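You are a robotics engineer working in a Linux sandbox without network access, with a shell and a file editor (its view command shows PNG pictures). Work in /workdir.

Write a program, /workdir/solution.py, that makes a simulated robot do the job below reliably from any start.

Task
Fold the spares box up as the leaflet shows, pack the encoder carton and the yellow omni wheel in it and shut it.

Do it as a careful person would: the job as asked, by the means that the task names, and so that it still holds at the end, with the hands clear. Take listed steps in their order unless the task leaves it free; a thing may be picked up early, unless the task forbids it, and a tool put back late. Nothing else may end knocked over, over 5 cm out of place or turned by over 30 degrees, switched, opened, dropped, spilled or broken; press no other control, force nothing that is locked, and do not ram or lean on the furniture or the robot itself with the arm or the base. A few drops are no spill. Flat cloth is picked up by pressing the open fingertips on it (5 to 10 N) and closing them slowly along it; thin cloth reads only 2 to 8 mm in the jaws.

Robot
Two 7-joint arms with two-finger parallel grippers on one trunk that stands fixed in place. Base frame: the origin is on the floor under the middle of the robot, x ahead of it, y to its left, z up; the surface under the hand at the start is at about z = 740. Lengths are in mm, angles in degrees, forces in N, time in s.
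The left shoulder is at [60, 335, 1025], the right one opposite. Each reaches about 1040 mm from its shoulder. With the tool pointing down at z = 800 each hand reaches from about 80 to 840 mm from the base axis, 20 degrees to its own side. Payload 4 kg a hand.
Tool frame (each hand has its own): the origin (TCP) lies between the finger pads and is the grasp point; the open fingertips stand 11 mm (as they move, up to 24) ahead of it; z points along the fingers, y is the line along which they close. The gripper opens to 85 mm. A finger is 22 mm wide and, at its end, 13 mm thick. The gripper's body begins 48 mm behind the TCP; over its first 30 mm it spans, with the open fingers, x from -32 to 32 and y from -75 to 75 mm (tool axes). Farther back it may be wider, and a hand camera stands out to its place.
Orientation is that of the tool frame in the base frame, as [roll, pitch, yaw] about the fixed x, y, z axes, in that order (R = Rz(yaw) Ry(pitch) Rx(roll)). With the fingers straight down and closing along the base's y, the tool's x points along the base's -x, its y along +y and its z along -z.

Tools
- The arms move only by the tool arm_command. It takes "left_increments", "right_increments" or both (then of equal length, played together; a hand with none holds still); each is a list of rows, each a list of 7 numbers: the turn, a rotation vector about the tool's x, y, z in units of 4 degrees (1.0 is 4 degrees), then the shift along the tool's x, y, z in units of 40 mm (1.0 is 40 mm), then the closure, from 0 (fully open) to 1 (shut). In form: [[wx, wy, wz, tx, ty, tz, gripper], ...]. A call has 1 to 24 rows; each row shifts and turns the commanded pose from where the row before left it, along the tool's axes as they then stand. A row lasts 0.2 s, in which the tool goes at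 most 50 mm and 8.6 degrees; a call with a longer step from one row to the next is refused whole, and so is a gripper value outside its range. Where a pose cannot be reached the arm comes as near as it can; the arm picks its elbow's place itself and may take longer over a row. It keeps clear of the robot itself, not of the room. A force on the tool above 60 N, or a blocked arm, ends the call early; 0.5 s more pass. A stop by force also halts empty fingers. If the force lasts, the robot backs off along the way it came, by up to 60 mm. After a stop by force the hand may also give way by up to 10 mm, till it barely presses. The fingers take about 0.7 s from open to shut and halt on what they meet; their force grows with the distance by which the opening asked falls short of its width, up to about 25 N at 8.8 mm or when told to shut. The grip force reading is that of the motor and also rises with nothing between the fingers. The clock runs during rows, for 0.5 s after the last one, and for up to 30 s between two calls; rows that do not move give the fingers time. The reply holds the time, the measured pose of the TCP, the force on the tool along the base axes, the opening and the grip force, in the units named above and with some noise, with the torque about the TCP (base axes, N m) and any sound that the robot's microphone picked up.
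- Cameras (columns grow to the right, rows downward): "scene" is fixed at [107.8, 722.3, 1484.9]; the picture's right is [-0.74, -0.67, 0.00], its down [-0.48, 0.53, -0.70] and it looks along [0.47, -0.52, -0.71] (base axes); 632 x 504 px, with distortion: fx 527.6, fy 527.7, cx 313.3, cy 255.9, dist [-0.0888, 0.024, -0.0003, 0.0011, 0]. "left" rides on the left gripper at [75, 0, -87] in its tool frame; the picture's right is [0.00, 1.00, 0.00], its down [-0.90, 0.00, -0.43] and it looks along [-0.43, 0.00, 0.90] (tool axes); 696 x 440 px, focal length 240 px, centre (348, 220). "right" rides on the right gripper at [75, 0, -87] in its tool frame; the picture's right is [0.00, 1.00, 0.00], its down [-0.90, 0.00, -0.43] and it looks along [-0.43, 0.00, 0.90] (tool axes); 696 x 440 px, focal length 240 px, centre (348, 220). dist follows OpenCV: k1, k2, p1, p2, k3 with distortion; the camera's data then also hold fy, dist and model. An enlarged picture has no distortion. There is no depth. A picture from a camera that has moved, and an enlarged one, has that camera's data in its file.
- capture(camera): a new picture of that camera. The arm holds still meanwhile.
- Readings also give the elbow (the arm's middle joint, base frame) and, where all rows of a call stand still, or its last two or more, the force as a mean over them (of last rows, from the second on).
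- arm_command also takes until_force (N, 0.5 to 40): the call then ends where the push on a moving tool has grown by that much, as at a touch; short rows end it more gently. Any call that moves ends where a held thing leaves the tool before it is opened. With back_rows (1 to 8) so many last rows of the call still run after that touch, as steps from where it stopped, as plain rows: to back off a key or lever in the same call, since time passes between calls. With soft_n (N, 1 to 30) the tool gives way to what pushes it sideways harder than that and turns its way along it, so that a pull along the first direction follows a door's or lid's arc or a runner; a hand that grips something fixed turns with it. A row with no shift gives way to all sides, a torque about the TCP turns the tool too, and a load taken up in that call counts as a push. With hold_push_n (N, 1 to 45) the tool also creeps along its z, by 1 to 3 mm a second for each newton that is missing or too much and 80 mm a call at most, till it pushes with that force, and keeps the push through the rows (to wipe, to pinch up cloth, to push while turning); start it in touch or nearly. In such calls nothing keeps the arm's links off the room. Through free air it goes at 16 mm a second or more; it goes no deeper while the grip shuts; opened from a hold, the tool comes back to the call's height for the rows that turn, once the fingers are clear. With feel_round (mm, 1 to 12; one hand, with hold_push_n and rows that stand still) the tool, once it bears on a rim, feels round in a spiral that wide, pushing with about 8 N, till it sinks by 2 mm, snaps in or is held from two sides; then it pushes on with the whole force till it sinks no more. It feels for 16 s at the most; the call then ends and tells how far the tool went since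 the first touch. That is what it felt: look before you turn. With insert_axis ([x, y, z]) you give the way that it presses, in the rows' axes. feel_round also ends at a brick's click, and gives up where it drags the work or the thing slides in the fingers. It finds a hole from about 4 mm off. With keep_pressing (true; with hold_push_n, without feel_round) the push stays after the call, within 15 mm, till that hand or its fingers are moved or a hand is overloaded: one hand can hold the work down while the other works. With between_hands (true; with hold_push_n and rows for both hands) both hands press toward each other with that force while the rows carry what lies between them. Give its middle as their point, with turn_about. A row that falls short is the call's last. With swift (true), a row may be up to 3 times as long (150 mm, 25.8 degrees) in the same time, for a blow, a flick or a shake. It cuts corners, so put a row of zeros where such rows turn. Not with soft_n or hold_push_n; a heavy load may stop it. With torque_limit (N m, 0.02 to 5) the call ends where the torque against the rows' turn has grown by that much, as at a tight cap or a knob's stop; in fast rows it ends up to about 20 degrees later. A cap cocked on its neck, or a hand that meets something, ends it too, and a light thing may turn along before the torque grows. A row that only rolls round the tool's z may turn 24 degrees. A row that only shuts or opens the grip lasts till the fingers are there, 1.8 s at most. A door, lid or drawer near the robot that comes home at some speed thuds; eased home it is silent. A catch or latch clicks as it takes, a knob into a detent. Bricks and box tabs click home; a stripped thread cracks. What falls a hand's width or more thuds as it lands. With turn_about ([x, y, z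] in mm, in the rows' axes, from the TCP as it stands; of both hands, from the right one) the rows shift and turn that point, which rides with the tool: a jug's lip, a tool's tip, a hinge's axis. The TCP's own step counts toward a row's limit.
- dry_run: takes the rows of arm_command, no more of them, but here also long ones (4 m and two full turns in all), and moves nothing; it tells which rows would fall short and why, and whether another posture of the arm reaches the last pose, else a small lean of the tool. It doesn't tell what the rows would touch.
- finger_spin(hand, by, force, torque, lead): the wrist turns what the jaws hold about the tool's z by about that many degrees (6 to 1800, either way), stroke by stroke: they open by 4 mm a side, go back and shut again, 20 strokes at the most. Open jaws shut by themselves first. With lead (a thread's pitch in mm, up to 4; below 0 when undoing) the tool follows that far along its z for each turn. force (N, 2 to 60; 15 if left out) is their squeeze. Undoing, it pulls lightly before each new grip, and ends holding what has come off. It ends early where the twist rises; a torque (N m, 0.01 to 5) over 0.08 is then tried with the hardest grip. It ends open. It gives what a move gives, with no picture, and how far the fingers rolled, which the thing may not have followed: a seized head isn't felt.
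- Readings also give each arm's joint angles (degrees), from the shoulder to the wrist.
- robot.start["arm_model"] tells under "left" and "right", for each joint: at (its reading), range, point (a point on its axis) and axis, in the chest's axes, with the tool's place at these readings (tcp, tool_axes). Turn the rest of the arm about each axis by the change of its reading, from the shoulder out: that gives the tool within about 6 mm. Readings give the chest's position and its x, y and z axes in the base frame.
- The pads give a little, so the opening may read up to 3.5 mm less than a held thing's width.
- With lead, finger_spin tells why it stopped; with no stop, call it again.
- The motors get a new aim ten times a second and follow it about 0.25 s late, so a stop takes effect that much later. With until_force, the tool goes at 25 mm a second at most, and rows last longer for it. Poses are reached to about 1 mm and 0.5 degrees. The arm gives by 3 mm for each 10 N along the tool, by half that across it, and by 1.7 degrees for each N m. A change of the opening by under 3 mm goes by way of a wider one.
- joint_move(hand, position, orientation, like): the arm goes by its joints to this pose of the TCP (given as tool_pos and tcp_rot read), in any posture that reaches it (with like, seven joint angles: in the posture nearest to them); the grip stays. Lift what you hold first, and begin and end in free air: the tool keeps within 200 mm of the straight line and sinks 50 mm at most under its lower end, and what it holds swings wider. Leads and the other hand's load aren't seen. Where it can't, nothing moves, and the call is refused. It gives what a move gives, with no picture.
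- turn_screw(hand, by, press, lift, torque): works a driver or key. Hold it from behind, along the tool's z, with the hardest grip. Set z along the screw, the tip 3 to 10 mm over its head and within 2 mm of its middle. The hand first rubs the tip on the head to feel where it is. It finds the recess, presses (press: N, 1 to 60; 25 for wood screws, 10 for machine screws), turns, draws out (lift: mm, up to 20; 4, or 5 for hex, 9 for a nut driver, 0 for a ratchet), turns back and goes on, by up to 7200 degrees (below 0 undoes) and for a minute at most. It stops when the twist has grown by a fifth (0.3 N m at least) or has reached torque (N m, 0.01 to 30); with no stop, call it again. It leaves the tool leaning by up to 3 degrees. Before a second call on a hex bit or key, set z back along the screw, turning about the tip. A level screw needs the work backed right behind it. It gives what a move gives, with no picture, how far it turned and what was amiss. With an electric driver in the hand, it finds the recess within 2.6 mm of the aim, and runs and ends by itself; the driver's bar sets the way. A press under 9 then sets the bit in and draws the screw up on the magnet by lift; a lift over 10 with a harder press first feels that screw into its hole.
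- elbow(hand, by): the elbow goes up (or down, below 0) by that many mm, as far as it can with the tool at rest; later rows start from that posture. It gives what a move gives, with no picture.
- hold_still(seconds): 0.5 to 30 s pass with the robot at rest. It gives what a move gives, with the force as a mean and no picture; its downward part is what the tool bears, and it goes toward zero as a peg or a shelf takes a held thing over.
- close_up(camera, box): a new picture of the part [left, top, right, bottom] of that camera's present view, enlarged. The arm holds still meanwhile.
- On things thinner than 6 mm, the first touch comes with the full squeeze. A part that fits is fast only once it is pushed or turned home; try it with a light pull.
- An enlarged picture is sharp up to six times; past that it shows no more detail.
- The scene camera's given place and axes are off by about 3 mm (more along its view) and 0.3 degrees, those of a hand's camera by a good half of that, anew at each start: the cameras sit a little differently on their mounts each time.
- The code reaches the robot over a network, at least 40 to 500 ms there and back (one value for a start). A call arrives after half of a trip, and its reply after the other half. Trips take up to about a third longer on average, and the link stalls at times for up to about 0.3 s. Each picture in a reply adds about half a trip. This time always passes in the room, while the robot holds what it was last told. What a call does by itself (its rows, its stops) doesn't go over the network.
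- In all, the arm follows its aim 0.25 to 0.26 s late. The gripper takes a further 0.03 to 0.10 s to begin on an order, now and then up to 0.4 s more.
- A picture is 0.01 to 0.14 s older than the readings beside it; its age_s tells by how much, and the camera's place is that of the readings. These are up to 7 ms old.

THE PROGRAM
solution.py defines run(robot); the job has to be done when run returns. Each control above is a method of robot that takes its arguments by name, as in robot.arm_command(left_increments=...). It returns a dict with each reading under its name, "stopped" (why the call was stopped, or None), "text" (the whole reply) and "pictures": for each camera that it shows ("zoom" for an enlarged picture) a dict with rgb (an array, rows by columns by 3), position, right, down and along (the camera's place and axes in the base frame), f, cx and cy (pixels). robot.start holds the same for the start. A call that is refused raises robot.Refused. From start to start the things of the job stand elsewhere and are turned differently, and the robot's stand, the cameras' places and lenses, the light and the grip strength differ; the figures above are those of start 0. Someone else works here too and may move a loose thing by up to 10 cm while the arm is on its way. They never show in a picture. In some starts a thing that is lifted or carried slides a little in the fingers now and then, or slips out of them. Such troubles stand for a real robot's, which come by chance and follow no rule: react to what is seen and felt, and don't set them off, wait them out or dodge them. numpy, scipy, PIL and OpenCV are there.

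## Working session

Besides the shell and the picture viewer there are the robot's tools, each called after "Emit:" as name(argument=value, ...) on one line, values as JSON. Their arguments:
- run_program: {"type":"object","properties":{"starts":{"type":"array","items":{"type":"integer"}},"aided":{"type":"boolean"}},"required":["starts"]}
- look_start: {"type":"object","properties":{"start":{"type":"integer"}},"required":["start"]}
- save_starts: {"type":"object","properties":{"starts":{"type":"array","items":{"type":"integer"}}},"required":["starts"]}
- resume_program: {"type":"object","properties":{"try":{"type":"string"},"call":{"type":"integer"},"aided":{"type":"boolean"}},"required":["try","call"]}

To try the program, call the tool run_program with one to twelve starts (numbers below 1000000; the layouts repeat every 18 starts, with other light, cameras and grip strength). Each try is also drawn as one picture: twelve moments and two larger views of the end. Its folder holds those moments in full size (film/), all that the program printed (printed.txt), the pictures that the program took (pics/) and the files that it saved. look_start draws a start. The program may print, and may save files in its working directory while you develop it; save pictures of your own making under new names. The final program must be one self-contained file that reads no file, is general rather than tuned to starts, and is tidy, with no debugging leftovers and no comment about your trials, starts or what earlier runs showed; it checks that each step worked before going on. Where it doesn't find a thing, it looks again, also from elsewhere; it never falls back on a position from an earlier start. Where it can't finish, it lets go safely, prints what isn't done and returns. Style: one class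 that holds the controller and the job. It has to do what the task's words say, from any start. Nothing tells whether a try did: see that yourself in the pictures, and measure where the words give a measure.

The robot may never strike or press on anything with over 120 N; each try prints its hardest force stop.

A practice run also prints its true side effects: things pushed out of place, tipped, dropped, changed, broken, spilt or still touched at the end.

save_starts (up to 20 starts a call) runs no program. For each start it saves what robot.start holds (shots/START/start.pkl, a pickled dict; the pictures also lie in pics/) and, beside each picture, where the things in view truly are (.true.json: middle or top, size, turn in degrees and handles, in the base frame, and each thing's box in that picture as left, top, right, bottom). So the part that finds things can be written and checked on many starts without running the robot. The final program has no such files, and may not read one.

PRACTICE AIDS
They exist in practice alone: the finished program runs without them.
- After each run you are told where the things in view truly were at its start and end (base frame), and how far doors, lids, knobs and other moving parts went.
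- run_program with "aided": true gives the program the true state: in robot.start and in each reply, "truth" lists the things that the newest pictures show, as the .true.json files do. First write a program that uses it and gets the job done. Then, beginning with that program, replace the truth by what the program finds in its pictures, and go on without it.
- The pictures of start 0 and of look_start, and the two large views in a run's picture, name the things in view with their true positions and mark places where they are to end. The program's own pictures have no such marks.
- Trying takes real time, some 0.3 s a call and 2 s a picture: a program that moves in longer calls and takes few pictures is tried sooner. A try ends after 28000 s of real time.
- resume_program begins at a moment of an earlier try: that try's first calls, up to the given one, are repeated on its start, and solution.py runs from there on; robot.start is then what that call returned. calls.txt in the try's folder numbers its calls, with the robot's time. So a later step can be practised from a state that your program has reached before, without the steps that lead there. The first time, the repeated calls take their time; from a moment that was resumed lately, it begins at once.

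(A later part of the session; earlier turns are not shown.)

```bash
cd /workdir && sed -n 420,800p dev/main.py
```

```text
        return differences

    def fit(self, views, doubts, levels=(6, 3, 3, 1.5, 1.5)):
        """Fits the parts of the state named in `doubts` (name: how far off it may be) to the views."""
        names, doubt = list(doubts), np.array(list(doubts.values()), float)
        before = np.array([self.state[name] for name in names])
        unit = np.array([PER_PIXEL[name] for name in names])
        for coarse in levels:
            now = np.array([self.state[name] for name in names])
            normal, pull = np.diag(1 / doubt ** 2), (before - now) / doubt ** 2
            for view in views:
                differences = self.comparer(view, coarse)
                slopes = np.array([(differences({**self.state, name: value + step})
                                    - differences({**self.state, name: value - step})) / (2 * step)
                                   for name, value, step in zip(names, now, unit * coarse * 0.6)])
                normal += slopes @ slopes.T * coarse ** 2
                pull -= slopes @ differences(self.state) * coarse ** 2
            change = np.linalg.solve(normal, pull)
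            self.state.update(zip(names, now + np.clip(change, -4 * unit * coarse, 4 * unit * coarse)))

    def choose(self, views, options, coarse=4):
        """Takes over the option (some values of the state) that looks most like the views."""
        comparers = [self.comparer(view, coarse) for view in views]
        self.state.update(min(options, key=lambda option: sum(
            np.abs(differences({**self.state, **option})).sum() for differences in comparers)))

    def mismatch(self, view):
        """The share of the box's expected brown that the view does not show."""
        drawn = self.render(view, self.state, (0, 0, *view['brown'].shape[::-1]), 1) * view['usable']
        return (drawn * (1 - view['brown'])).sum() / (drawn.sum() + 1)

    def find_blank(self, views):
        """Finds the flat blank anywhere in the views."""
        brown = np.max([self.on_table(view, view['brown'] * view['usable']) for view in views], axis=0) > 0.5
        labels, count = ndimage.label(ndimage.binary_opening(brown, iterations=3))
        sizes = np.bincount(labels.ravel())[1:]
        if count == 0 or sizes.max() * CELL ** 2 < 30000:
            return False
        middle = CELLS[labels == 1 + sizes.argmax()].mean(0)
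        self.state.update(x=middle[0], y=middle[1])
        self.choose(views, [dict(zip(POSE, (*middle - 35 * cs(heading), heading)))
                            for heading in range(0, 360, 10)], 16)
        self.fit(views, dict(x=100, y=100, heading=30), (16, 12, 8, 6, 3, 3))
        return min(self.mismatch(view) for view in views) < 0.1

    def find_good(self, view, name, z=0):
        """(x, y, azimuth of its length, width) of a thing that the view shows z over the table, or None."""
        length, width, low, high = GOODS[name]
        mask = view[name]
        gap = int(np.clip(2000 / (view['position'][2] - self.table - z), 2, 14))
        labels, count = ndimage.label(cv2.dilate(mask.astype(np.uint8), np.ones((gap, gap), np.uint8)))
        found, most = None, 12
        for label in range(1, count + 1):
            pixels = np.argwhere(mask & (labels == label))[:, ::-1].astype(np.int32)
            if len(pixels) <= most:
                continue
            hull = cv2.convexHull(pixels)[:, 0]
            outlines = [self.back_project(view, hull, z + height).astype(np.float32) for height in (low, high)]
            area, common = cv2.intersectConvexConvex(*outlines)
            if 0.3 < area / (length * width) < 1.7:
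                (x, y), sides, angle = cv2.minAreaRect(common)
                if max(sides) < 1.4 * length and lookup(self.on_top, (x, y)) > -30:
                    found, most = np.array([x, y, angle + 90 * (sides[0] < sides[1]), min(sides)]), len(pixels)
        return found

    def bare_table(self, view):
        """The map cells that the view shows as bare table."""
        colour = cv2.GaussianBlur(view['colour'], (0, 0), 1.0)
        slope = np.hypot(*np.gradient(colour[..., 2]))
        plain = (slope < 0.016) & (np.abs(colour[..., :2]).max(2) < 0.06) & (colour[..., 2] > -0.9)
        labels = self.on_table(view, ndimage.label(ndimage.binary_opening(plain, iterations=2))[0]).astype(int)
        votes = np.bincount(labels[(abs(CELLS[..., 0] - 450) < 110) & (abs(CELLS[..., 1]) < 400)])
        return (labels > 0) & np.isin(labels, np.flatnonzero(votes > 150))

    def map_table(self, views):
        """Maps the table top and what stands on it, apart from the blank and the two goods."""
        bare = np.any([self.bare_table(view) for view in views], axis=0)
        top = footprint(CELLS[bare])
        self.on_top = clearance(~top)
        for name in GOODS:
            finds = [(self.find_good(view, name), view['position'][:2]) for view in views]
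            finds = [(np.linalg.norm(found[:2] - eye), tuple(found)) for found, eye in finds if found is not None]
            if finds:
                self.goods[name] = np.array(min(finds)[1])
                bare |= np.linalg.norm(CELLS - self.goods[name][:2], axis=-1) < 48
        bare |= clearance(footprint(placed(BLANK_RIM, self.box_pose()))) < 10
        overhang = (self.on_top < 12) & (CELLS[..., 0] < 400)
        self.room = clearance(ndimage.binary_opening(~bare & ~overhang, iterations=2))

    def survey(self):
        """Looks over the whole table with both hand cameras and returns the pictures."""
        self.move_both({hand: [self.raised(hand, 345)] for hand in SIDE})
        views = []
        for y in (400, 150):
            self.move_both({hand: [self.upright(450, k * y, 330, k * 90)] for hand, k in SIDE.items()})
            views += [self.shoot(hand) for hand in SIDE]
        return views

    def look(self, hand, u, v, panels=(), z=40):
        """Takes the hand's camera over (u, v) and measures the box; `panels` may stand at any angle."""
        origin, axes = self.box_frame()
        azimuth = lean_and_azimuth(self.aim[hand][1], hand)[2]
        x, y = (origin + axes @ (u, v, 0))[:2] - CAMERA_OUT * cs(azimuth)
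        self.move(hand, [self.raised(hand, self.clear_z), self.upright(x, y, self.clear_z + z, azimuth)])
        self.take_aim(hand)
        view = self.shoot(hand)
        self.measure(view, panels)
        return view

    def measure(self, view, panels=()):
        self.bent += [name for name in panels if name not in self.bent]
        for lost in (False, True):
            if lost:
                x, y, heading = self.box_pose()
                shifts = range(-120, 121, 20)
                self.choose([view], [dict(x=x + dx, y=y + dy, heading=heading + turn)
                                     for dx, dy, turn in product(shifts, shifts, (-20, 0, 20))], 16)
                self.fit([view], dict(x=40, y=40, heading=20), (16, 12, 8))
            self.fit([view], dict(x=10, y=10, heading=4), (8, 5))
            for name in 2 * list(panels):
                angles = range(-50 if name[0] == 'ear' else 0, 121, 10)
                self.choose([view], [{}] + [{name: angle} for angle in angles])
            self.fit([view], dict(x=10, y=10, heading=4) | dict.fromkeys(self.bent, 6), (4, 3, 1.5, 1.5))
            if self.mismatch(view) < 0.25:
                return
        raise Trouble('the box is not to be seen')

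    def calibrate(self):
        """Learns how the cameras sit on the hands, from the flat blank seen from several sides."""
        views = []
        for turned in (0, 1):
            self.move_both({hand: [self.raised(hand, 190), self.pose(
                (CAMERA_OUT * (turned - 1), 40 + self.outward(hand) * 125, 180),
                turned * 90 * self.outward(hand), width=OPEN)] for hand in SIDE})
            views += [self.shoot(hand) for hand in SIDE]
        self.fit(views, dict(x=20, y=20, heading=5), (8, 4))
        self.fit(views, dict(x=20, y=20, heading=5) | MOUNT, (3, 1.5, 1.5))

    # ------------------------------------------------ making room for the work

    def reach(self, hand, points):
        """How far inside its reach the hand is, upright over points [..., (x, y)] of the table."""
        distance = np.linalg.norm(points - np.array([60, 335 * SIDE[hand]]), axis=-1)
        return np.minimum(distance - 240, 728 - distance)

    def goods_gaps(self, points):
        """For each good, the gap between it and the nearest of the points [..., n, (x, y)]."""
        return np.array([np.linalg.norm(points - good[:2], axis=-1).min(-1) - 38 for good in self.goods.values()])

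    def spot_cost(self, poses):
        """How ill places of the blank suit the folding, which needs a hand at each of its ends."""
        area = placed(WORK_AREA, poses)
        tight = np.maximum(12 - lookup(self.room, area).min(-1), 0) + np.maximum(-lookup(self.on_top, area).min(-1), 0)
        return (((poses[..., 0] - 470) / 25) ** 2 + (poses[..., 1] / 45) ** 2
                + (wrap(poses[..., 2] - 90, 180) / 5) ** 2 + tight + 3 * (self.goods_gaps(area) < 10).sum(0))

    def route(self, goal):
        """The best way for the blank to a goal, by one pose between, as (cost, poses)."""
        start = self.box_pose()
        goal = np.array([*goal[:2], start[2] + wrap(goal[2] - start[2])])
        shifts = range(-150, 151, 30)
        vias = np.array([(*(start + goal)[:2] / 2 + (dx, dy), start[2] + share * (goal[2] - start[2]))
                         for dx, dy, share in product(shifts, shifts, (0, 0.25, 0.5, 0.75, 1))])[:, None]
        t = np.linspace(0, 1, 13)[:, None]
        ways = np.concatenate([start + t * (vias - start), vias + t[1:] * (goal - vias)], axis=1)
        rims = placed(BLANK_RIM, ways)
        sweep = np.linalg.norm(np.diff(rims, axis=1), axis=-1).max(-1)
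        tight = (np.maximum(30 - lookup(self.room, rims).min(-1), 0)
                 + np.maximum(90 - lookup(self.on_top, ways[..., :2]), 0))
        cost = (sweep * (1 + (tight[:, 1:] / 12) ** 2)).sum(1) / 120 + 3 * (self.goods_gaps(rims).min(-1) < 15).sum(0)
        return cost.min(), ways[cost.argmin()]

    def plan(self):
        """The way of the blank to a good place for folding; only its present pose if it lies well."""
        options = []
        for heading in (90, -90):
            goals = np.array(list(product(range(410, 541, 10), range(-160, 161, 10),
                                          range(heading - 10, heading + 11, 5))), float)
            costs = self.spot_cost(goals)
            cost, way = self.route(goals[costs.argmin()])
            options.append((cost + costs.min(), way))
        options.append((self.spot_cost(self.box_pose()) - 1, self.box_pose()[None]))
        return min(options, key=lambda option: option[0])[1]

    def clear_way(self, way):
        """Sets a good aside if the blank or the fingers would meet it; tells whether it moved one."""
        swept = np.any([footprint(points) for points in (*placed(BLANK_RIM, way), placed(WORK_RIM, way[-1]))], axis=0)
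        gap = clearance(swept)
        for name, good in self.goods.items():
            if lookup(gap, good[:2]) > 42:
                continue
            hand = 'left' if good[1] > way[-1, 1] else 'right'
            others = [np.linalg.norm(CELLS - other[:2], axis=-1) - 40 for other in self.goods.values()
                      if other is not good]
            space = np.min([gap - 10, self.room, self.on_top - 15, self.reach(hand, CELLS) + 30, *others], axis=0)
            cost = np.linalg.norm(CELLS - good[:2], axis=-1) + 20 * np.maximum(75 - space, 0)
            self.set_aside(name, hand, CELLS[np.unravel_index(cost.argmin(), cost.shape)])
            return True
        return False

    def drag(self, way):
        """Slides the blank along the first stretch of a way, with open fingers on one of its sides."""
        way = way[:max(2, np.argmin([*(abs(way[:, 2] - way[0, 2]) <= 32), False]))]
        options = []
        for hand, su, camera in product(SIDE, (1, -1), (90, -90)):
            spots = placed([(105 * su, 0)], way)[:, 0]
            azimuths = way[:, 2] + camera * su + 0.15 * (way[:, 2] - way[0, 2])
            azimuths += wrap(azimuths[0] + 20 * SIDE[hand]) - 20 * SIDE[hand] - azimuths[0]
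            merit = min(self.reach(hand, spots).min(), 3 * (lookup(self.on_top, spots).min() - 45),
                        5 * (145 - abs(azimuths + 20 * SIDE[hand]).max()), 150)
            options.append((merit - 100 * (camera < 0) + 0.1 * SIDE[hand] * spots[:, 1].mean(), hand, spots, azimuths))
        _, hand, spots, azimuths = max(options, key=lambda option: option[0])
        self.stand_aside(self.other(hand))
        before = self.box_pose()
        self.move(hand, [self.raised(hand, 150), self.upright(*spots[0], 140, azimuths[0])])
        self.find_flat(hand)
        if np.abs(placed(BLANK_RIM, self.box_pose()) - placed(BLANK_RIM, before)).max() > 15:
            return
        self.press(hand, lambda z: self.upright(*spots[0], z, azimuths[0]), CARD, 12)
        z = self.aim[hand][0][2] - self.table - tip_ahead(OPEN)
        self.move(hand, [self.upright(*spot, z, azimuth) for spot, azimuth in zip(spots, azimuths)] + [STAY], 20)
        self.state.update(zip(POSE, way[-1]))
        self.rise(hand, 190)
        self.find_flat(hand)

    def find_flat(self, hand):
        """Measures the flat blank from where the hand is, else from above the whole table."""
        view = self.shoot(hand)
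        self.fit([view], dict(x=30, y=30, heading=10), (12, 8, 5, 3))
        if self.mismatch(view) > 0.1 and not self.find_blank(self.survey()):
            raise Trouble('the flat blank is not to be seen')

    def lay_out(self):
        """Finds everything and brings the blank to where both hands can work on it."""
        self.move_both({hand: [self.raised(hand, 345)] for hand in SIDE})
        for hand in sorted(SIDE, key=lambda hand: -abs(self.aim[hand][0][1])):
            position, axes, _ = self.upright(450, 400 * SIDE[hand], 330, 90 * SIDE[hand])
            self.call('joint_move', hand=hand, position=position.tolist(), like=[-9, 12, 0, 87, 0, 81, -81],
                      orientation=Rotation.from_matrix(axes).as_euler('xyz', degrees=True).tolist())
            self.take_aim(hand)
        views = self.survey()
        if not self.find_blank(views):
            raise Trouble('the flat blank is not to be seen')
        self.map_table(views)
        for _ in range(14):
            way = self.plan()
            if self.clear_way(way):
                continue
            if len(way) == 1:
                break
            self.drag(way)
        if abs(wrap(self.state['heading'] - 90, 180)) > 20:
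            raise Trouble('the blank does not follow the fingers')
        self.flip = 1 if cs(self.state['heading'])[1] > 0 else -1
        self.front_hand, self.lid_hand = ('right', 'left')[::self.flip]
        self.calibrate()

    # --------------------------------------------------------------- folding

    @staticmethod
    def other(hand):
        return 'left' if hand == 'right' else 'right'

    def outward(self, hand):
        """The sign of v on that hand's side."""
        return 1 if hand == self.lid_hand else -1

    def let_go(self, z=None):
        if self.held:
            self.rise(self.held[0], z)
        self.held = None

    def hold(self, hand, u, v, push=30, lean=28, width=44, z=CARD):
        """Pins the box to the table at (u, v), the hand leaning away from the other one."""
        if self.held == (hand, u, v):
            return
        self.let_go()
        k, other = self.outward(hand), self.other(hand)
        if k * (v - self.in_box(self.aim[other][0][:2])[1]) < 70:
            self.move(other, [self.raised(other, self.clear_z),
                              self.pose((0, v - k * 120, self.clear_z + 20), -k * 90, width=OPEN)])
        self.held = (hand, u, v)
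        self.press(hand, lambda height: self.pose((u, v, height), k * 90, (0, k * lean), width, x=11), z, push)

    def repeat(self, step, *arguments, tries=3):
        """Does a step till it tells that it worked; after trouble the hands draw back first."""
        why = 'it does not stay as it should'
        for attempt in range(tries):
            try:
                if step(attempt, *arguments):
                    return
            except Trouble as trouble:
                why = trouble
                self.draw_back()
        raise Trouble(why)

    def draw_back(self):
        self.held = None
        for hand in SIDE:
            self.take_aim(hand)
            self.move(hand, [self.raised(hand, self.aim[hand][0][2] - self.table + 20)], 8)
            self.rise(hand)

    def beside(self, hinge, azimuth, camera):
        """Gives poses with the outer finger's pad so far from a hinge toward `azimuth`, and so high."""
        def at(out, z, width=45, lean=12):
            return self.pose((*hinge + out * cs(azimuth), z), camera, lean * cs(azimuth), width, azimuth)
        return at

    def break_crease(self, hand, hinge, azimuth, length, camera):
        """Lifts a flat panel by its edge once, so that it rests high enough for a finger to get under it."""
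        at = self.beside(np.array(hinge), azimuth, camera)
        bite = [(length + out, -3.5) for out in (9, 7, 2, -3, -8, -13, -15, -15)]
        bite += [cs(angle) * (length - 15, length - 7.5) for angle in (2, 6, 11, 17, 24, 32, 40, 40, 40)]
        self.move(hand, [at(length + 9, z, OPEN, 4.5) for z in (90, 6)])
        self.move(hand, [at(*point, OPEN, 4.5) for point in bite])
        if self.force(hand)[:2] @ cs(azimuth) < 2:
            return False
        tip = self.pad_tip(hand, azimuth)
        shift = (tip[:2] - hinge) @ cs(azimuth) - np.sqrt(max(length ** 2 - (tip[2] - CARD / 2) ** 2, 0))
        slid = self.box_frame()[1][:2, :2] @ cs(azimuth) * np.clip(shift, -12, 3)
        self.state['x'] += slid[0]
        self.state['y'] += slid[1]
        back = [length * cs(34) - (4, 0), length * cs(25) + (3, 0), (length + 8, 12)]
        self.move(hand, [at(*point, OPEN, 4.5) for point in back] + [at(length + 8, 3)])
        return True

    def fold_panel(self, hand, name, hinge, length, camera, top, dwell):
        """Folds a panel about a hinge that lies on the table, as far as `top`, and lets it spring back."""
        azimuth = PANELS[name][2]
        at = self.beside(np.array(hinge), azimuth, camera)

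        def on_arc(angle, width=30):
            out, z = (length - 9) * cs(angle) + (1.5 * cs(angle)[1] - 2.5 * (angle > 90), CARD / 2)
            return at(out, z, width)

        if self.state[name] > 7:
            self.move(hand, [at(length + 8, 90), at(length + 8, 3)])
        elif not self.break_crease(hand, hinge, azimuth, length, camera):
            return
        self.move(hand, [at(length, 2), at(length - 6, 2)] + [on_arc(angle, 45) for angle in (6, 14, 24, 36)])
        self.move(hand, [on_arc(angle) for angle in np.linspace(50, top, (top - 36) // 14)] + [STAY] * dwell, 12)
        self.move(hand, [on_arc(angle) for angle in np.arange(top - 16, top / 2 - 25, -17)]
                  + [at(25 if top > 150 else 45, 70, 30)], 15)
        self.state[name] = 0.55 * top

    def fold_side(self, attempt, su):
        name = ('side', su)
        self.hold(self.lid_hand, -15 * su, 26)
        self.fold_panel(self.front_hand, name, (81.5 * su, -35), 47, -90, 158 + 3 * attempt, 30)
        ears = [('ear', su, -1), ('ear', su, 1)]
        self.state.update(dict.fromkeys(ears, -20))
        self.look(self.front_hand, 0, -125, [name, *ears])
        return self.state[name] > 72

    def overhang(self, lean, against, height):
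        """How far shut fingers that lean so reach beyond their tip against a direction, up to a height."""
        up = np.linspace(0, 46, 24)
        across, thick = np.where(up < 38, 11, 19.5), np.interp(up, (0, 7, 46), (6.5, 13, 37))
        hull = np.concatenate([np.column_stack([i * across, k * thick, -up]) for i, k in product((1, -1), (1, -1))])
        hull = hull @ leaning(lean, 0).T
        return -(hull[hull[:, 2] < height, :2] @ against).min()

    def fold_ear(self, attempt, su, sv):
        name = ('ear', su, sv)
        hand = self.lid_hand if sv > 0 else self.front_hand
        self.hold(self.other(hand), 0, -100 if sv > 0 else 48, push=15)

        def on_arc(angle, off=0, z=None):
            along, outside = cs(angle)[::-1] * (-su, sv), cs(angle) * (su, sv)
            lean = (su * np.interp(angle, (50, 120), (8, -8)), sv * 25)
            low = np.interp(angle, (0, 40, 90, 150), (9, 11, 14, 11))
            gap = CARD / 2 + self.overhang(lean, outside, 46 - low) + off
            return self.pose((*(82 * su, 53.3 * sv) + 40 * along + gap * outside, z or low), 0, lean)

        top = (158 if sv > 0 else 152) + 4 * attempt
        self.move(hand, [on_arc(0, 42, 85), on_arc(0, 42)])
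        self.move(hand, [on_arc(angle) for angle in (*range(0, 91, 15), *np.linspace(105, top, 4))] + [STAY] * 8, 20)
        self.move(hand, [on_arc(angle) for angle in (125, 100, 75, 60)] + [on_arc(60, z=85)], 25)
        self.state[name] = 75
```

```bash
cd /workdir && sed -n 800,1174p dev/main.py; cat dev/hook.py
```

```text
        self.state[name] = 75
        self.look(hand, 20 + 55 * su, 135 * sv, [name])
        return self.state[name] > 55

    def square_sides(self, attempt):
        """Pushes both sides upright, so that the front ears lie low enough for the front wall."""
        hand = self.front_hand
        self.hold(self.lid_hand, 0, 51, lean=43, width=0)
        for su in (1, -1):
            way = [(120, 80), (120, 28), (100, 28), (94, 28), (90, 28), (90, 28), (90, 28), (96, 28), (110, 30),
                   (110, 90)]
            self.move(hand, [self.pose((su * u, -15, z), -90, (8 * su, 0)) for u, z in way], 30)
            self.state['side', su] = 88
        self.look(hand, 0, -125)
        return min(self.state['side', 1], self.state['side', -1]) > 82

    @staticmethod
    def inner_wall_point(front, roll, r):
        """(v, z) on the inner wall's outer face, r from its hinge; `roll` is its angle to the front wall."""
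        along = 47 * cs(front) + 7 * cs(front + 0.62 * roll) + r * cs(front + roll) + 1.5 * cs(front + roll - 90)
        return (-56.5, CARD / 2) + along * (-1, 1)

    def roll_front(self, attempt):
        """Raises the front wall, rolls the inner wall over the ears and presses its tabs into the slots."""
        hand, point = self.front_hand, self.inner_wall_point
        self.hold(self.lid_hand, 0, 51, lean=43, width=0)
        clicks = self.clicks

        def behind(v, z, width=45, lean=12):
            return self.pose((0, v, z), 0, (0, -lean), width, -90)

        def astride(v, z, width, lean):
            return self.pose((0, v, z), 0, (0, lean), width, 90)

        if self.state['inner'] > 7:
            self.move(hand, [behind(-166, 120), behind(-166, 3)])
        elif not self.break_crease(hand, (0, -106), -90, 50.5, 0):
            self.look(hand, 60, -125, ['inner'])
            return False
        lifted = [behind(*point(front, roll, 46) + (3.4, -8.8)) for front, roll in
                  ((0, 16), (1, 25), (2, 35), (3, 48), (3, 60), (4, 72))]
        self.move(hand, [behind(-158, 2), behind(-151, 2), *lifted, behind(*point(5, 82, 36)),
                         behind(*point(6, 92, 35), 30), STAY, STAY], 10)
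        self.move(hand, [behind(*point(front, 96, 32), 22) for front in (16, 28, 40, 52, 64, 75, 82)] + [STAY] * 2, 10)
        self.move(hand, [behind(*point(84, 100, 33) + (0, 1), 0, 6), STAY, STAY], 10)
        self.move(hand, [astride(-20, 51, width, lean) for width, lean in
                         ((8, 0), (16, 4), (24, 8), (32, 10), (40, 10), (48, 10))] + [STAY] * 2, 10)
        self.move(hand, [astride(-21, 44, 48, 8), astride(-22, 36, 48, 6), STAY, STAY], 10)
        if self.force(hand)[2] > 15:
            raise Trouble('the inner wall meets something')
        self.move(hand, [astride(*row) for row in ((-23, 28, 46, 3), (-25, 20, 44, 0), (-28, 12, 38, 0),
                                                   (-30, 5, 34, 0))] + [STAY] * 2, 10)
        self.move(hand, [astride(v, z, width, 0) for v, z, width in
                         ((-36, 4, 27), (-41, 4, 20), (-45, 5, 14), (-49, 5, 7), (-52, 5, 0))] + [STAY] * 2, 10)
        self.move(hand, [self.pose((0, -53, z), 0, width=30) for z in (6, 6, 6, 70)], 30)
        self.state.update(LOCKED)
        self.bent = [name for name in self.bent if name not in LOCKED]
        self.look(hand, 70, -30)
        self.move(hand, [self.pose((0, -51, z), 0) for z in (70, 70, 56)])
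        for z in range(50, 37, -3):
            if self.clicks >= clicks + 2:
                break
            self.move(hand, [self.pose((0, -51, z), 0), STAY, STAY])
        if self.clicks >= clicks + 2:
            self.look(hand, 70, -30)
            return True
        self.look(hand, 70, -30, ['front', 'top', 'inner'])
        return False

    def fold_wing(self, attempt, su):
        name = ('wing', su)
        self.hold(self.front_hand, -15 * su, 111)
        self.fold_panel(self.lid_hand, name, (77 * su, 172), 39, 90, 170 + 5 * attempt, 5 + 10 * attempt)
        self.look(self.lid_hand, 0, 265, [name])
        return self.state[name] > 86

    def fold_flap(self, attempt):
        """The flap is creased only so far that it stays springy: that is what keeps the lid shut."""
        self.hold(self.front_hand, 0, 115, lean=35)
        self.fold_panel(self.lid_hand, 'flap', (0, 206.5), 38.5, 0, 98 + 6 * attempt, 0)
        self.look(self.lid_hand, 60, 290, ['flap'])
        return self.state['flap'] > 38

    @staticmethod
    def lid_point(back, lid, r, flap=None):
        """(v, z) on the outer face of the lid, or of its flap, r from that panel's hinge."""
        point, angle = (56.5, CARD / 2) + 47 * cs(back), back + lid
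        if flap is not None:
            point, angle = point + 103 * cs(angle), angle + flap
        return point + r * cs(angle) + CARD / 2 * cs(angle - 90)

    def behind_lid(self, v, z):
        return self.pose((0, v, z), 90, (0, 32), x=-11)

    def round_back(self, r, angle):
        return self.behind_lid(*(56.5, CARD / 2) + r * cs(angle))

    def raise_back(self, attempt):
        hand = self.lid_hand
        self.hold(self.front_hand, 0, 22, push=15, lean=35)

        def under_flap(angle, flap):
            return self.behind_lid(*self.lid_point(angle, 0.87 * angle, 20, flap))

        self.move(hand, [self.behind_lid(255, self.clear_z), self.behind_lid(255, 60), self.behind_lid(245, 17)])
        self.move(hand, [under_flap(angle, 58) for angle in (0, 4, 10, 17, 24, 32)] + [STAY] * 4, 20)
        self.move(hand, [under_flap(angle, 52) for angle in (22, 12, 4)]
                  + [self.behind_lid(240, 45), self.round_back(165, 6)], 25)
        self.move(hand, [self.round_back(145, 7), self.round_back(138, 12)]
                  + [self.round_back(134, angle) for angle in (20, 30, 40, 50, 60, 70, 80, 87)] + [STAY] * 4, 20)
        self.move(hand, [self.round_back(135, angle) for angle in (75, 62, 50, 33)]
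                  + [self.round_back(175, 30), self.behind_lid(220, 160)], 25)
        self.clear_z = 175
        self.state.update(back=36, lid=1)
        self.let_go()
        self.look(self.front_hand, 0, -40, ['back', 'lid'], z=0)
        return self.state['back'] + self.state['lid'] > 25

    # --------------------------------------------------------------- packing

    def search(self, name, hand):
        """Looks for a good from above its last place, then over the whole table."""
        self.rise(hand, 260)
        views = [self.shoot(hand)] if name in self.goods else []
        if not views or self.find_good(views[0], name) is None:
            views = self.survey()
        finds = [(self.find_good(view, name), view['position'][:2]) for view in views]
        finds = [(np.linalg.norm(found[:2] - eye), tuple(found)) for found, eye in finds if found is not None]
        if not finds:
            raise Trouble(f'the {name} is not to be seen')
        self.goods[name] = np.array(min(finds)[1])

    def grip_azimuth(self, name, hand):
        good = self.goods[name]
        if name == CARTON:
            return SIDE[hand] * 40 + wrap(good[2] - SIDE[hand] * 40, 180)
        azimuths = SIDE[hand] * np.arange(-45, 121, 15)
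        fingers = good[:2] + np.array([-55, 55])[:, None, None] * cs(azimuths + 90).T
        return azimuths[(np.minimum(lookup(self.room, fingers).min(0), 35) - abs(azimuths - SIDE[hand] * 90) / 10).argmax()]

    def pick(self, name, hand):
        """Grips a good and lifts it a little; returns the grip's azimuth."""
        self.rise(hand)
        for _ in range(8):
            x, y, turn, _ = self.goods[name]
            azimuth = self.grip_azimuth(name, hand)
            self.move(hand, [self.upright(x, y, z, azimuth) for z in (self.clear_z - 20, 55)])
            found = self.find_good(self.shoot(hand), name)
            if found is None:
                self.search(name, hand)
                continue
            self.goods[name] = found
            if np.linalg.norm(found[:2] - (x, y)) > 15:
                continue
            if name == CARTON:
                azimuth += wrap(found[2] - azimuth, 180)
            size = GOODS[name][1]
            position, axes, _ = self.upright(*found[:2], 4, azimuth, size)
            self.move(hand, [(position + (0, 0, 22), axes, min(size + 30, OPEN))], 15)
            if not self.move(hand, [(position, axes, None)], until_force=6)['stopped']:
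                self.move(hand, [(position, axes, 0)] + [STAY] * 4)
                self.carrying = True
                try:
                    self.move(hand, [(position + (0, 0, 15), axes, 0), STAY], 10)
                    if self.readings[hand + '_width'] > 12:
                        return azimuth
                except Trouble:
                    pass
            self.release(hand, OPEN)
        raise Trouble(f'the {name} cannot be picked up')

    def release(self, hand, width):
        self.carrying = False
        self.move(hand, [(None, None, width), STAY, STAY])
        self.move(hand, [self.raised(hand, self.aim[hand][0][2] - self.table + 25)], 15)
        self.rise(hand)

    def carry(self, name, hand, way, down):
        """Carries the gripped good along a way and sets it down; tells whether it stayed in the fingers."""
        grip = self.readings[hand + '_width']
        try:
            self.move(hand, way, 25)
            if self.readings[hand + '_width'] > 12:
                self.move(hand, [down], until_force=4)
                self.release(hand, min(grip + 6, OPEN))
                return True
        except Trouble:
            pass
        self.release(hand, OPEN)
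        self.goods[name][:2] = self.aim[hand][0][:2]
        return False

    def set_aside(self, name, hand, spot):
        self.stand_aside(self.other(hand))
        azimuth = self.pick(name, hand)
        x, y = self.goods[name][:2]
        line = np.linspace((x, y), spot, 20)
        z = 20 if lookup(self.room, line).min() > 45 and (self.goods_gaps(line) < 40).sum() == 1 else 65
        size = GOODS[name][1]
        way = [self.upright(*xy, height, azimuth, size)[:2] + (0,) for xy, height in
               (((x, y), z), (spot, z), (spot, 14), (spot, 4))]
        self.carry(name, hand, way[:-1], way[-1])
        self.search(name, hand)

    def in_tray(self, name):
        u, v = self.in_box(self.goods[name][:2])
        return abs(u) < 62 and abs(v - 2) < 32

    def look_inside(self, hand, names):
        view = self.look(hand, 0, 40 * self.outward(hand), z=0)
        for name in names:
            found = self.find_good(view, name, CARD)
            if found is None:
                self.search(name, hand)
            else:
                self.goods[name] = found

    def pack(self, attempt, name, u):
        """Brings a good into the tray at (u, 2)."""
        if name not in self.goods:
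            self.search(name, self.front_hand)
        hand = 'left' if self.goods[name][1] > self.state['y'] else 'right'
        self.stand_aside(self.other(hand))
        self.pick(name, hand)
        size, over = GOODS[name][1], 150 if hand == self.lid_hand else 70
        way = [self.pose((u, 2, z), 90 * self.outward(hand), width=size)[:2] + (0,) for z in (over, 58, 20, 6.5)]
        self.carry(name, hand, [self.raised(hand, over + tip_ahead(size))] + way[:-1], way[-1])
        self.look_inside(hand, [name])
        return self.in_tray(name)

    def push_carton_aside(self, attempt):
        """Slides the carton to the far side, a finger behind it and one outside the wall, to leave room."""
        hand = min(SIDE, key=lambda hand: np.linalg.norm(self.in_box(self.aim[hand][0][:2])))
        v = np.clip(self.in_box(self.goods[CARTON][:2])[1], -12, 16)

        def astride(u, z, width=OPEN):
            return self.pose((u, v, z), 90 * self.outward(hand), width=width, pad=0)

        self.move(hand, [astride(92, 160), astride(92, 30), astride(82.5, 30)])
        if not self.move(hand, [astride(82.5, 13)], until_force=4)['stopped']:
            self.move(hand, [astride(83.5, 13, width) for width in (80, 75, 70, 65, 60, 55, 52, 52, 52)])
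        self.move(hand, [astride(87, 15, max(self.aim[hand][2], 64)), STAY, astride(88, 70, max(self.aim[hand][2], 64))], 20)
        self.look_inside(hand, [CARTON])
        return self.in_box(self.goods[CARTON][:2])[0] > 44

    # -------------------------------------------------------------- shutting

    def shut(self, attempt):
        """One hand lowers the lid while the other steadies the box and then tucks the flap in."""
        hand, helper, point = self.lid_hand, self.front_hand, self.lid_point

        def in_front(v, z, lean=25):
            return self.pose((0, v, z), -90, (0, -lean), x=-11)

        def on_flap(lid, flap):
            return in_front(*point(90, lid, 28, flap))

        def on_lid(lid, camera=90):
            return self.pose((0, *point(90, lid, 80) + 11 * abs(cs(lid + 32)[0]) * cs(lid) - (2, 0)), camera, (0, 32))

        def spreading(width, lean, r):
            return self.pose((0, *point(90, 58, r)), 0, (0, lean), width, -90)

        def spanning(lid, z=38):
            """One finger on the lid and the other behind the back wall."""
            span = (58.3, z) - point(90, lid, 72)
            return self.pose((0, 58.3, z), 0, (0, np.degrees(np.arctan2(-span[1], span[0]))), np.hypot(*span), 90)

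        def together(way, helper_way):
            self.move_both({hand: way + [STAY] * 2, helper: helper_way + [STAY] * 2}, 20)
            if np.linalg.norm(self.force(hand)) > 10:
                raise Trouble('the lid meets something')

        self.move_both({hand: [self.raised(hand, self.clear_z), self.behind_lid(220, 160)],
                        helper: [self.raised(helper, self.clear_z), in_front(-80, 120, 38)]})
        self.move_both({hand: [self.round_back(175, 30), self.round_back(135, 30)],
                        helper: [in_front(-70, 46, 38), in_front(-58.5, 44, 38)]}, 30)
        together([self.round_back(135, angle) for angle in (42, 55, 65, 75, 85, 92)], [])
        together([on_lid(lid) for lid in (12, 25, 35, 45, 52, 58)], [])
        together([on_lid(58, camera=0)] + [spreading(width, 29, 76) for width in (10, 25, 40, 55, 70, OPEN)]
                 + [spreading(OPEN, 36, 72), spanning(58)], [])
        together([], [in_front(-85, 50, 38), in_front(-92, 95, 30), in_front(-75, 112), in_front(-50, 112)])
        together([], [on_flap(58, 50), on_flap(58, 60), on_flap(59, 70)])
        together([spanning(lid) for lid in (59, 61, 62, 63)],
                 [on_flap(60, 81), on_flap(61, 92), on_flap(62, 105), on_flap(63, 120)])
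        together([spanning(lid) for lid in (66, 70, 74)], [in_front(-36, 62), in_front(-38, 58), in_front(-40, 56.5)])
        together([spanning(78, 36), spanning(85, 33)], [in_front(-48, 58), in_front(-65, 62)])
        together([spanning(90, 31)] + [STAY] * 8, [])
        position, axes, width = self.aim[hand]
        box = self.box_frame()[1]
        self.move(hand, [(position + box @ (0, v, z), axes, width + 6) for v, z in ((4, 15), (30, 110))], 10)
        self.move(helper, [in_front(-100, 130)], 20)
        self.stand_aside(hand)
        self.state.update(back=88, lid=92, flap=86)
        return self.is_shut()

    def is_shut(self):
        """No card from the inside shows, and the lid's front edge is level with the walls."""
        hand = self.front_hand
        self.move(hand, [self.pose((0, -60, 150), -90, width=OPEN)])
        view = self.shoot(hand)
        self.choose([view], [{}] + [dict(back=back, lid=lid, flap=65)
                                    for back, lid in product(range(40, 91, 10), range(0, 71, 10))])
        if self.state['lid'] < 80:
            self.measure(view, ['back', 'lid', 'flap'])
            return False
        self.move(hand, [self.pose((0, -30, z), -90) for z in (120, 85)])
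        self.move(hand, [self.pose((0, -30, 49), -90)], until_force=1.5)
        height = self.pad_tip(hand, 0)[2]
        self.rise(hand)
        return height < 58

    # --------------------------------------------------------------- the job

    def fold_sides(self):
        for su in (-1, 1):
            self.repeat(self.fold_side, su, tries=4)

    def fold_ears(self):
        for sv, su in product((-1, 1), (1, -1)):
            self.repeat(self.fold_ear, su, sv)

    def fold_front(self):
        self.repeat(self.square_sides)
        self.repeat(self.roll_front, tries=4)

    def fold_lid(self):
        for su in (1, -1):
            self.repeat(self.fold_wing, su, tries=4)
        self.repeat(self.fold_flap, tries=4)

    def fold_back(self):
        self.repeat(self.raise_back)

    def pack_carton(self):
        self.repeat(self.pack, CARTON, 24, tries=5)
        self.repeat(self.push_carton_aside)

    def pack_wheel(self):
        self.repeat(self.pack, WHEEL, -21, tries=5)

    def shut_box(self):
        self.repeat(self.shut)

    def steps(self):
        return [('laying the blank out', self.lay_out), ('folding the sides up', self.fold_sides),
                ('folding the ears in', self.fold_ears), ('locking the front wall', self.fold_front),
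                ('folding the wings and the flap', self.fold_lid), ('raising the back wall', self.fold_back),
                ('packing the carton', self.pack_carton), ('packing the wheel', self.pack_wheel),
                ('shutting the box', self.shut_box)]

    def finish(self):
        """Lets go of everything and takes both hands away."""
        try:
            self.carrying = False
            self.draw_back()
            for hand in SIDE:
                self.stand_aside(hand)
        except (Trouble, self.robot.Refused) as trouble:
            print(f'The hands could not be taken right away: {trouble}.')

    def run(self):
        steps = self.steps()
        try:
            while steps:
                steps[0][1]()
                steps.pop(0)
            print('The box is folded, packed and shut.')
        except (Trouble, self.robot.Refused) as trouble:
            print(f'Stopped: {trouble}. Not done: {", ".join(name for name, _ in steps)}.')
        self.finish()


def run(robot):
    BoxPacker(robot).run()


# ---- development hook ----
import pickle, base64, zlib, time as _time, traceback as _tb
np.set_printoptions(precision=1, suppress=True, linewidth=200)
LOG=open('log.txt','w')
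def log(*a): print(*a,file=LOG,flush=True)
def short(n): return n if isinstance(n,str) else n[0][0].upper()+''.join('+-'[k<0] for k in n[1:])
class Dev(BoxPacker):
    def __init__(s,robot):
        s.T={}; s.n=0; s.keep(robot.start); super().__init__(robot)
    def keep(s,r):
        for t in r.get('truth') or []: s.T[t['name'].replace('spares box ','')]=dict(t,t=s.n)
    def call(s,tool,**k):
        r=super().call(tool,**k); s.n+=1; s.keep(r)
        extra=[l[:150] for l in r['text'].split('\n') if l and not l.startswith(('left_','right_','time','chest','left joints','right joints','stops so far','picture'))]
        if extra and tool!='capture' and not ('left the tool' in extra[0] and not s.carrying): log('   !!',s.n,r['time'],extra)
        if tool=='arm_command':
            f={h[0]:r.get(h+'_mean force',r[h+'_wrist_force']) for h in SIDE if h+'_increments' in k}
            print(s.n,r['time'],_tb.extract_stack()[-4].name,{h:np.round(s.box_frame()[1].T@v,1).tolist() for h,v in f.items()},[r[h+'_width'] for h in SIDE if h[0] in f],file=FLOG,flush=True)
        return r
    def true(s,n):
        lr=lambda su:'right' if su*s.flip>0 else 'left'
        k={'front':'front wall','top':'wall top','inner':'inner wall','back':'back wall','lid':'lid','flap':'lid flap'}.get(n) or \
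          {'side':'%s side','wing':'%s lid wing','ear':'%s '+('back' if n[-1]>0 else 'front')+' ear'}[n[0]]%lr(n[1])
        return s.T.get(k)
    def report(s,tag,names=()):
        out=f"{s.n} {s.readings['time']:.0f}s {tag} {s.box_pose()}"
        b=s.T.get('spares box')
        if b: out+=f" err {np.array([s.state['x']-b['centre'][0],s.state['y']-b['centre'][1],wrap(s.state['heading']-90-b['yaw'])])}"+('' if b['t']==s.n else '?')
        for n in s.bent:
            t=s.true(n); d=t and t['t']==s.n
            if n in names or (d and abs(t['now']-s.state[n])>7): out+=f" {short(n)}={s.state[n]:.0f}"+(f"/{t['now']:.0f}" if d else '')
        log(out)
    def measure(s,view,panels=()):
        try: super().measure(view,panels)
        finally: s.report(f'look {s.mismatch(view):.2f}',panels); s.dump(view)
    def dump(s,view):
        d=s.render(view,s.state,(0,0,696,440),1); im=view['rgb'][...,::-1].copy()
        im[cv2.morphologyEx(d,cv2.MORPH_GRADIENT,np.ones((2,2)))>0]=(255,0,0); cv2.imwrite(f'fit{s.n:03d}.png',im)
        pickle.dump({k:v for k,v in vars(s).items() if k in('state','flip','bent','table_colour','table')},open(f'state{s.n:03d}.pkl','wb'))
    def find_flat(s,h): super().find_flat(h); s.report('flat')
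    def calibrate(s): super().calibrate(); s.report('cal'); log('   ',np.array([s.state[k] for k in MOUNT]))
    def plan(s): w=super().plan(); log(s.n,'plan',w[0],w[len(w)//2],w[-1],f'{s.spot_cost(w[-1]):.1f}'); return w
    def find_good(s,view,name,z=0):
        f=super().find_good(view,name,z); t=s.T.get(name) or s.T.get('yellow '+name)
        if view['position'][2]<1100: log(s.n,name,f,t and (t['centre'],t['yaw']),f is not None and s.in_box(f[:2]))
        return f
    def repeat(s,step,*a,**k):
        def st(i,*a):
            if i: log('RETRY',step.__name__,a,i)
            try: return step(i,*a)
            except Trouble as t: log('TROUBLE',s.n,step.__name__,t); raise
        super().repeat(st,*a,**k)
    def steps(s):
        def wrapped(k,f):
            def g():
                log(f'== step {k} {f.__name__} from call {s.n}')
                pickle.dump({a:v for a,v in vars(s).items() if a not in('robot','readings')},open(f'step{k}.pkl','wb')); f()
            return g
        return [(n,wrapped(k,f)) for k,(n,f) in enumerate(super().steps())][FIRST:LAST]
FLOG=open('forces.txt','w')
FIRST,LAST,SAVED=0,9,None
def run(robot):
    d=Dev(robot)
    if SAVED: vars(d).update(pickle.loads(zlib.decompress(base64.b64decode(SAVED))))
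    d.run(); log('cpu',_time.process_time())
```

```bash
cd /workdir && grep -n "roll_front\|break_crease\|square" runs/042_start0/forces.txt | head -40; echo; grep -n "roll_front\|break_crease\|square" runs/042_start7/forces.txt | sed -n 5,40p; echo; grep -n "roll_front\|break_crease\|square" runs/041_start13/forces.txt | sed -n 5,30p; ls runs/042_start0 runs/042_start0/film
```

```text
71:97 196.3 break_crease {'r': [-0.2, -0.7, 0.0]} [85.3]
72:98 200.5 break_crease {'r': [-9.3, -0.3, 1.4]} [85.8]
73:99 202.8 break_crease {'r': [0.1, -0.6, 2.3]} [45.6]
84:111 229.4 break_crease {'r': [0.9, -0.0, 1.1]} [85.0]
85:112 233.6 break_crease {'r': [8.8, -2.4, 3.1]} [85.6]
86:113 235.4 break_crease {'r': [0.6, 0.8, -0.6]} [45.4]
121:153 342.3 square_sides {'r': [0.4, -0.5, 0.8]} [0.0]
122:154 347.1 square_sides {'r': [-1.4, -0.5, 0.4]} [0.0]
124:157 354.4 break_crease {'r': [-0.1, 0.4, 0.3]} [85.1]
125:158 358.6 break_crease {'r': [-1.0, -13.9, 5.5]} [85.8]
126:159 360.2 break_crease {'r': [0.2, 0.2, 0.0]} [45.1]
127:160 365.1 roll_front {'r': [-0.1, -3.0, 1.2]} [30.9]
128:161 368.7 roll_front {'r': [1.2, -0.6, 3.4]} [22.1]
129:162 370.1 roll_front {'r': [0.7, 0.0, 4.1]} [0.1]
130:163 372.5 roll_front {'r': [-0.1, -0.3, 2.8]} [48.1]
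131:164 374.0 roll_front {'r': [-1.5, -1.4, 7.2]} [48.9]
132:165 375.8 roll_front {'r': [-13.5, -17.6, 57.4]} [53.3]
139:172 386.6 break_crease {'r': [0.9, -3.4, 2.8]} [85.7]
140:173 390.8 break_crease {'r': [0.3, -1.3, 1.1]} [85.9]
142:176 396.6 roll_front {'r': [-0.3, -0.4, 0.6]} [45.8]
143:177 401.2 roll_front {'r': [-0.0, -0.3, 0.6]} [30.1]
144:178 404.8 roll_front {'r': [0.2, 0.2, -0.3]} [22.0]
145:179 406.1 roll_front {'r': [0.3, -0.3, -0.1]} [0.0]
146:180 408.5 roll_front {'r': [-0.1, -0.1, 0.0]} [48.4]
147:181 410.1 roll_front {'r': [0.1, 0.6, -0.1]} [48.4]
148:182 412.0 roll_front {'r': [1.8, -0.4, 1.5]} [34.8]
149:183 414.7 roll_front {'r': [-0.8, -2.2, 1.9]} [0.0]
150:184 416.6 roll_front {'r': [-0.2, -0.3, 0.1]} [29.9]
152:187 421.4 roll_front {'r': [0.2, 0.4, -0.4]} [0.1]
153:188 422.7 roll_front {'r': [-0.2, 0.0, 0.0]} [0.1]
154:189 424.1 roll_front {'r': [0.3, -0.3, -0.0]} [0.1]
155:190 425.5 roll_front {'r': [-0.0, -0.1, -0.1]} [0.1]
156:191 426.9 roll_front {'r': [0.1, -0.1, -0.2]} [0.1]
157:192 428.3 roll_front {'r': [0.1, -0.0, -0.2]} [0.1]
159:195 434.1 roll_front {'r': [-1.1, -0.3, 2.4]} [45.5]
160:196 438.6 roll_front {'r': [0.3, -0.2, 0.7]} [30.2]
161:197 442.2 roll_front {'r': [0.1, 0.1, -0.3]} [22.2]
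162:198 443.5 roll_front {'r': [-0.1, -0.1, -0.2]} [0.2]
163:199 445.9 roll_front {'r': [0.1, -0.1, 0.2]} [48.2]
164:200 447.4 roll_front {'r': [-0.0, 0.0, -0.0]} [48.2]

50:67 163.7 break_crease {'r': [8.9, -2.9, 4.1]} [85.6]
51:68 165.5 break_crease {'r': [-0.5, 1.0, 0.2]} [45.5]
88:110 276.7 square_sides {'r': [-0.1, -0.8, -0.3]} [0.0]
89:111 281.5 square_sides {'r': [1.2, 0.7, -1.1]} [0.0]
91:114 289.7 break_crease {'r': [0.6, 0.7, -1.0]} [85.3]
92:115 294.0 break_crease {'r': [-1.5, -13.4, 6.1]} [85.9]
93:116 296.2 break_crease {'r': [0.1, 0.8, 0.3]} [45.0]
94:117 300.8 roll_front {'r': [-0.6, -3.1, 1.0]} [31.1]
95:118 304.4 roll_front {'r': [1.4, -0.6, 4.1]} [22.2]
96:119 305.8 roll_front {'r': [0.8, -0.3, 3.5]} [0.2]
97:120 308.3 roll_front {'r': [-1.4, 0.8, 2.3]} [48.5]
98:121 310.0 roll_front {'r': [-0.2, 2.6, 2.2]} [48.6]
99:122 312.6 roll_front {'r': [1.1, 2.0, 1.1]} [35.2]
101:124 316.4 roll_front {'r': [0.3, -2.4, 1.8]} [19.0]
102:125 318.6 roll_front {'r': [-0.3, -1.2, -0.6]} [30.5]
104:128 323.9 roll_front {'r': [0.5, 0.4, -0.4]} [0.1]
105:129 325.4 roll_front {'r': [0.1, 1.2, 4.3]} [0.1]
106:130 326.9 roll_front {'r': [-0.3, 1.9, 5.1]} [0.1]
107:131 328.3 roll_front {'r': [-0.9, 2.1, 9.9]} [0.1]
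108:132 329.8 roll_front {'r': [-2.6, 0.4, 14.5]} [0.1]
109:133 331.3 roll_front {'r': [-3.8, -0.8, 20.2]} [0.1]
111:136 337.5 roll_front {'r': [-1.1, 0.2, 1.1]} [45.2]
112:137 342.1 roll_front {'r': [0.3, -0.1, 0.4]} [30.4]
113:138 345.8 roll_front {'r': [-0.0, -0.1, 1.7]} [22.4]
114:139 347.3 roll_front {'r': [-0.1, -0.3, 0.6]} [0.0]
115:140 349.7 roll_front {'r': [-0.0, -0.1, 0.1]} [47.9]
116:141 351.4 roll_front {'r': [-1.2, -0.9, 5.1]} [48.9]
117:142 353.4 roll_front {'r': [-1.2, -1.5, 4.9]} [35.1]
118:143 355.9 roll_front {'r': [-0.6, -1.6, 3.6]} [0.0]
119:144 358.1 roll_front {'r': [-1.0, -0.3, 0.5]} [29.6]
121:147 363.4 roll_front {'r': [-0.4, 0.4, -0.4]} [0.0]
122:148 364.9 roll_front {'r': [0.1, 0.1, -0.2]} [0.0]
123:149 366.4 roll_front {'r': [0.3, -0.0, -0.2]} [0.0]
124:150 367.8 roll_front {'r': [0.3, -0.2, 0.1]} [0.0]
125:151 369.3 roll_front {'r': [-0.2, 0.3, -0.2]} [0.0]
126:152 370.7 roll_front {'r': [0.0, -0.1, -0.1]} [0.0]

38:53 124.0 break_crease {'r': [8.5, -1.5, 2.9]} [85.8]
39:54 125.6 break_crease {'r': [0.8, 0.7, 0.4]} [45.3]
78:99 236.2 square_sides {'r': [-0.2, -0.1, 0.4]} [0.1]
79:100 240.7 square_sides {'r': [1.1, -0.9, -0.9]} [0.1]
81:103 247.2 break_crease {'r': [0.1, -0.1, 0.5]} [85.2]
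82:104 251.2 break_crease {'r': [-1.7, -14.2, 6.8]} [85.7]
83:105 253.2 break_crease {'r': [0.2, -0.3, -0.6]} [45.4]
84:106 257.6 roll_front {'r': [0.3, -3.5, 0.4]} [30.0]
85:107 261.0 roll_front {'r': [0.7, -0.8, 3.1]} [22.1]
86:108 262.2 roll_front {'r': [-0.5, -0.0, 3.3]} [0.0]
87:109 264.4 roll_front {'r': [-0.8, 0.8, 2.1]} [48.0]
88:110 265.9 roll_front {'r': [-0.2, 1.5, 4.1]} [48.8]
89:111 267.7 roll_front {'r': [0.7, 2.4, 1.8]} [33.8]
90:112 275.3 roll_front {'r': [-0.8, -6.7, 0.2]} [9.1]
91:113 277.3 roll_front {'r': [-0.9, 0.3, 0.5]} [30.7]
93:116 282.9 roll_front {'r': [0.3, -0.1, -0.1]} [0.0]
94:117 284.1 roll_front {'r': [-0.1, 0.4, 1.6]} [0.0]
95:118 285.3 roll_front {'r': [-1.1, -0.6, 6.5]} [0.0]
102:126 302.1 break_crease {'l': [0.1, -0.6, -0.1]} [85.3]
103:127 306.2 break_crease {'l': [8.6, 2.3, 2.4]} [85.5]
104:128 308.5 break_crease {'l': [0.3, -1.0, -0.7]} [45.3]
115:140 330.4 break_crease {'l': [0.4, -0.1, 0.5]} [85.2]
116:141 334.5 break_crease {'l': [-8.8, 1.7, 1.1]} [85.7]
117:142 336.8 break_crease {'l': [-0.2, 0.9, 0.1]} [45.4]
128:154 359.6 break_crease {'l': [0.3, 0.1, 0.0]} [85.2]
129:155 363.7 break_crease {'l': [0.4, 14.1, 5.8]} [85.7]
runs/042_start0:
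calls.txt
film
film.png
fit105.png
fit119.png
fit129.png
fit134.png
fit144.png
fit149.png
fit156.png
fit175.png
fit186.png
fit194.png
fit205.png
fit213.png
forces.txt
log.txt
pics
printed.txt
solution.py
state105.pkl
state119.pkl
state129.pkl
state134.pkl
state144.pkl
state149.pkl
state156.pkl
state175.pkl
state186.pkl
state194.pkl
state205.pkl
state213.pkl
step0.pkl
step1.pkl
step2.pkl
step3.pkl

runs/042_start0/film:
00_0s.png
01_30s.png
02_57s.png
03_75s.png
04_101s.png
05_137s.png
06_173s.png
07_217s.png
08_272s.png
09_322s.png
10_406s.png
11_484s.png
```

```bash
cd /workdir && grep -n "def roll_front" -A60 dev/steps.py | head -130; grep -n "def catch" -A32 dev/steps.py
```

```text
35:    def catch(s,h,H,az,length,cam,over=15):
36-        """breaks the crease of the panel whose hinge is at H and that points along azimuth az"""
37-        d=cs(az); H=np.array(H,float)
38-        def P(x,z,w=85,lean=4.5): return s.B.hand((*(H+d*x),z),cam,d*lean,w,az)
39-        def arc(th,o): return P((length-o)*cs(th)[0],(length-o*.5)*cs(th)[1])
40-        for attempt in range(3):
41-            s.go(h,[P(length+9,90),P(length+9,6)])
42-            s.go(h,[P(length+x,-3.5) for x in (9,7,2,-3,-8,-over+2,-over,-over)]+[arc(t,over) for t in (2,6,11,17,24,32,40,40,40)]); s.state(h,'  38',az)
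43-            if force(s.c,s.B,h)[:2]@d>2: break
44-            log('  slipped'); s.look((*H,20)); s.go(h,[P(length+9,60)])
45-        t=tip(s.c,s.B,h,az); x=(t[:2]-H)@d; shift=x-np.sqrt(length**2-(t[2]-1.5)**2)
46-        log('  shift',shift); s.B.o+=s.B.R@[*(d*shift),0]
47-        s.go(h,[P(length*cs(34)[0]-4,length*cs(34)[1]),P(length*cs(25)[0]+3,length*cs(25)[1]),P(length+8,12),P(length+8,3,45,12)])
48-        return P
49-    def side(s,su,top=163,wait=15):
50-        h=s.F; az=90-90*su
51-        P=s.catch(h,(su*81.5,-35),az,47,-90)
52-        def A(a,r=37,w=45): return P(1.5*cs(a)[1]-2.5*(a>90)+r*cs(a)[0],1.5+r*cs(a)[1],w,12)
53-        s.go(h,[P(47,2,45,12),P(41,2,45,12)]+[A(a) for a in (6,14,24,36)])
54-        s.go(h,[A(a) for a in (50,65,80,95)]+[A(a) for a in np.linspace(108,top,5)]+[STAY]*wait,step=12); s.state(h,'top',az)
55-        s.look((su*70,0,20),upd=False)
56-        s.go(h,[A(a) for a in (145,128,110,90,70)]+[P(20,70,45,12)],step=15)
57-        s.look((su*70,0,20))
58-    def lead(s,cam,lean,n,height):
59-        """how far the shut fingers reach beyond their tip against the direction n, up to a height"""
60-        R=s.B.R.T@s.B.ori(cam,lean); t=np.linspace(0,46,24)
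61-        hx=np.where(t<38,11,19.5); hy=np.interp(t,[0,7,46],[6.5,13,37])
62-        q=np.concatenate([np.column_stack([i*hx,k*hy,-t]) for i in (1,-1) for k in (1,-1)])@R.T
63-        return -(q[q[:,2]<height]@n).min()
64-    def ear(s,su,sv,top=152,r=40,wait=8):
65-        h=s.L if sv>0 else s.F
66-        def A(a,back=0,z=None):
67-            c_,s_=cs(a); m=np.array([su*c_,sv*s_]); d=np.array([-su*s_,sv*c_])
```

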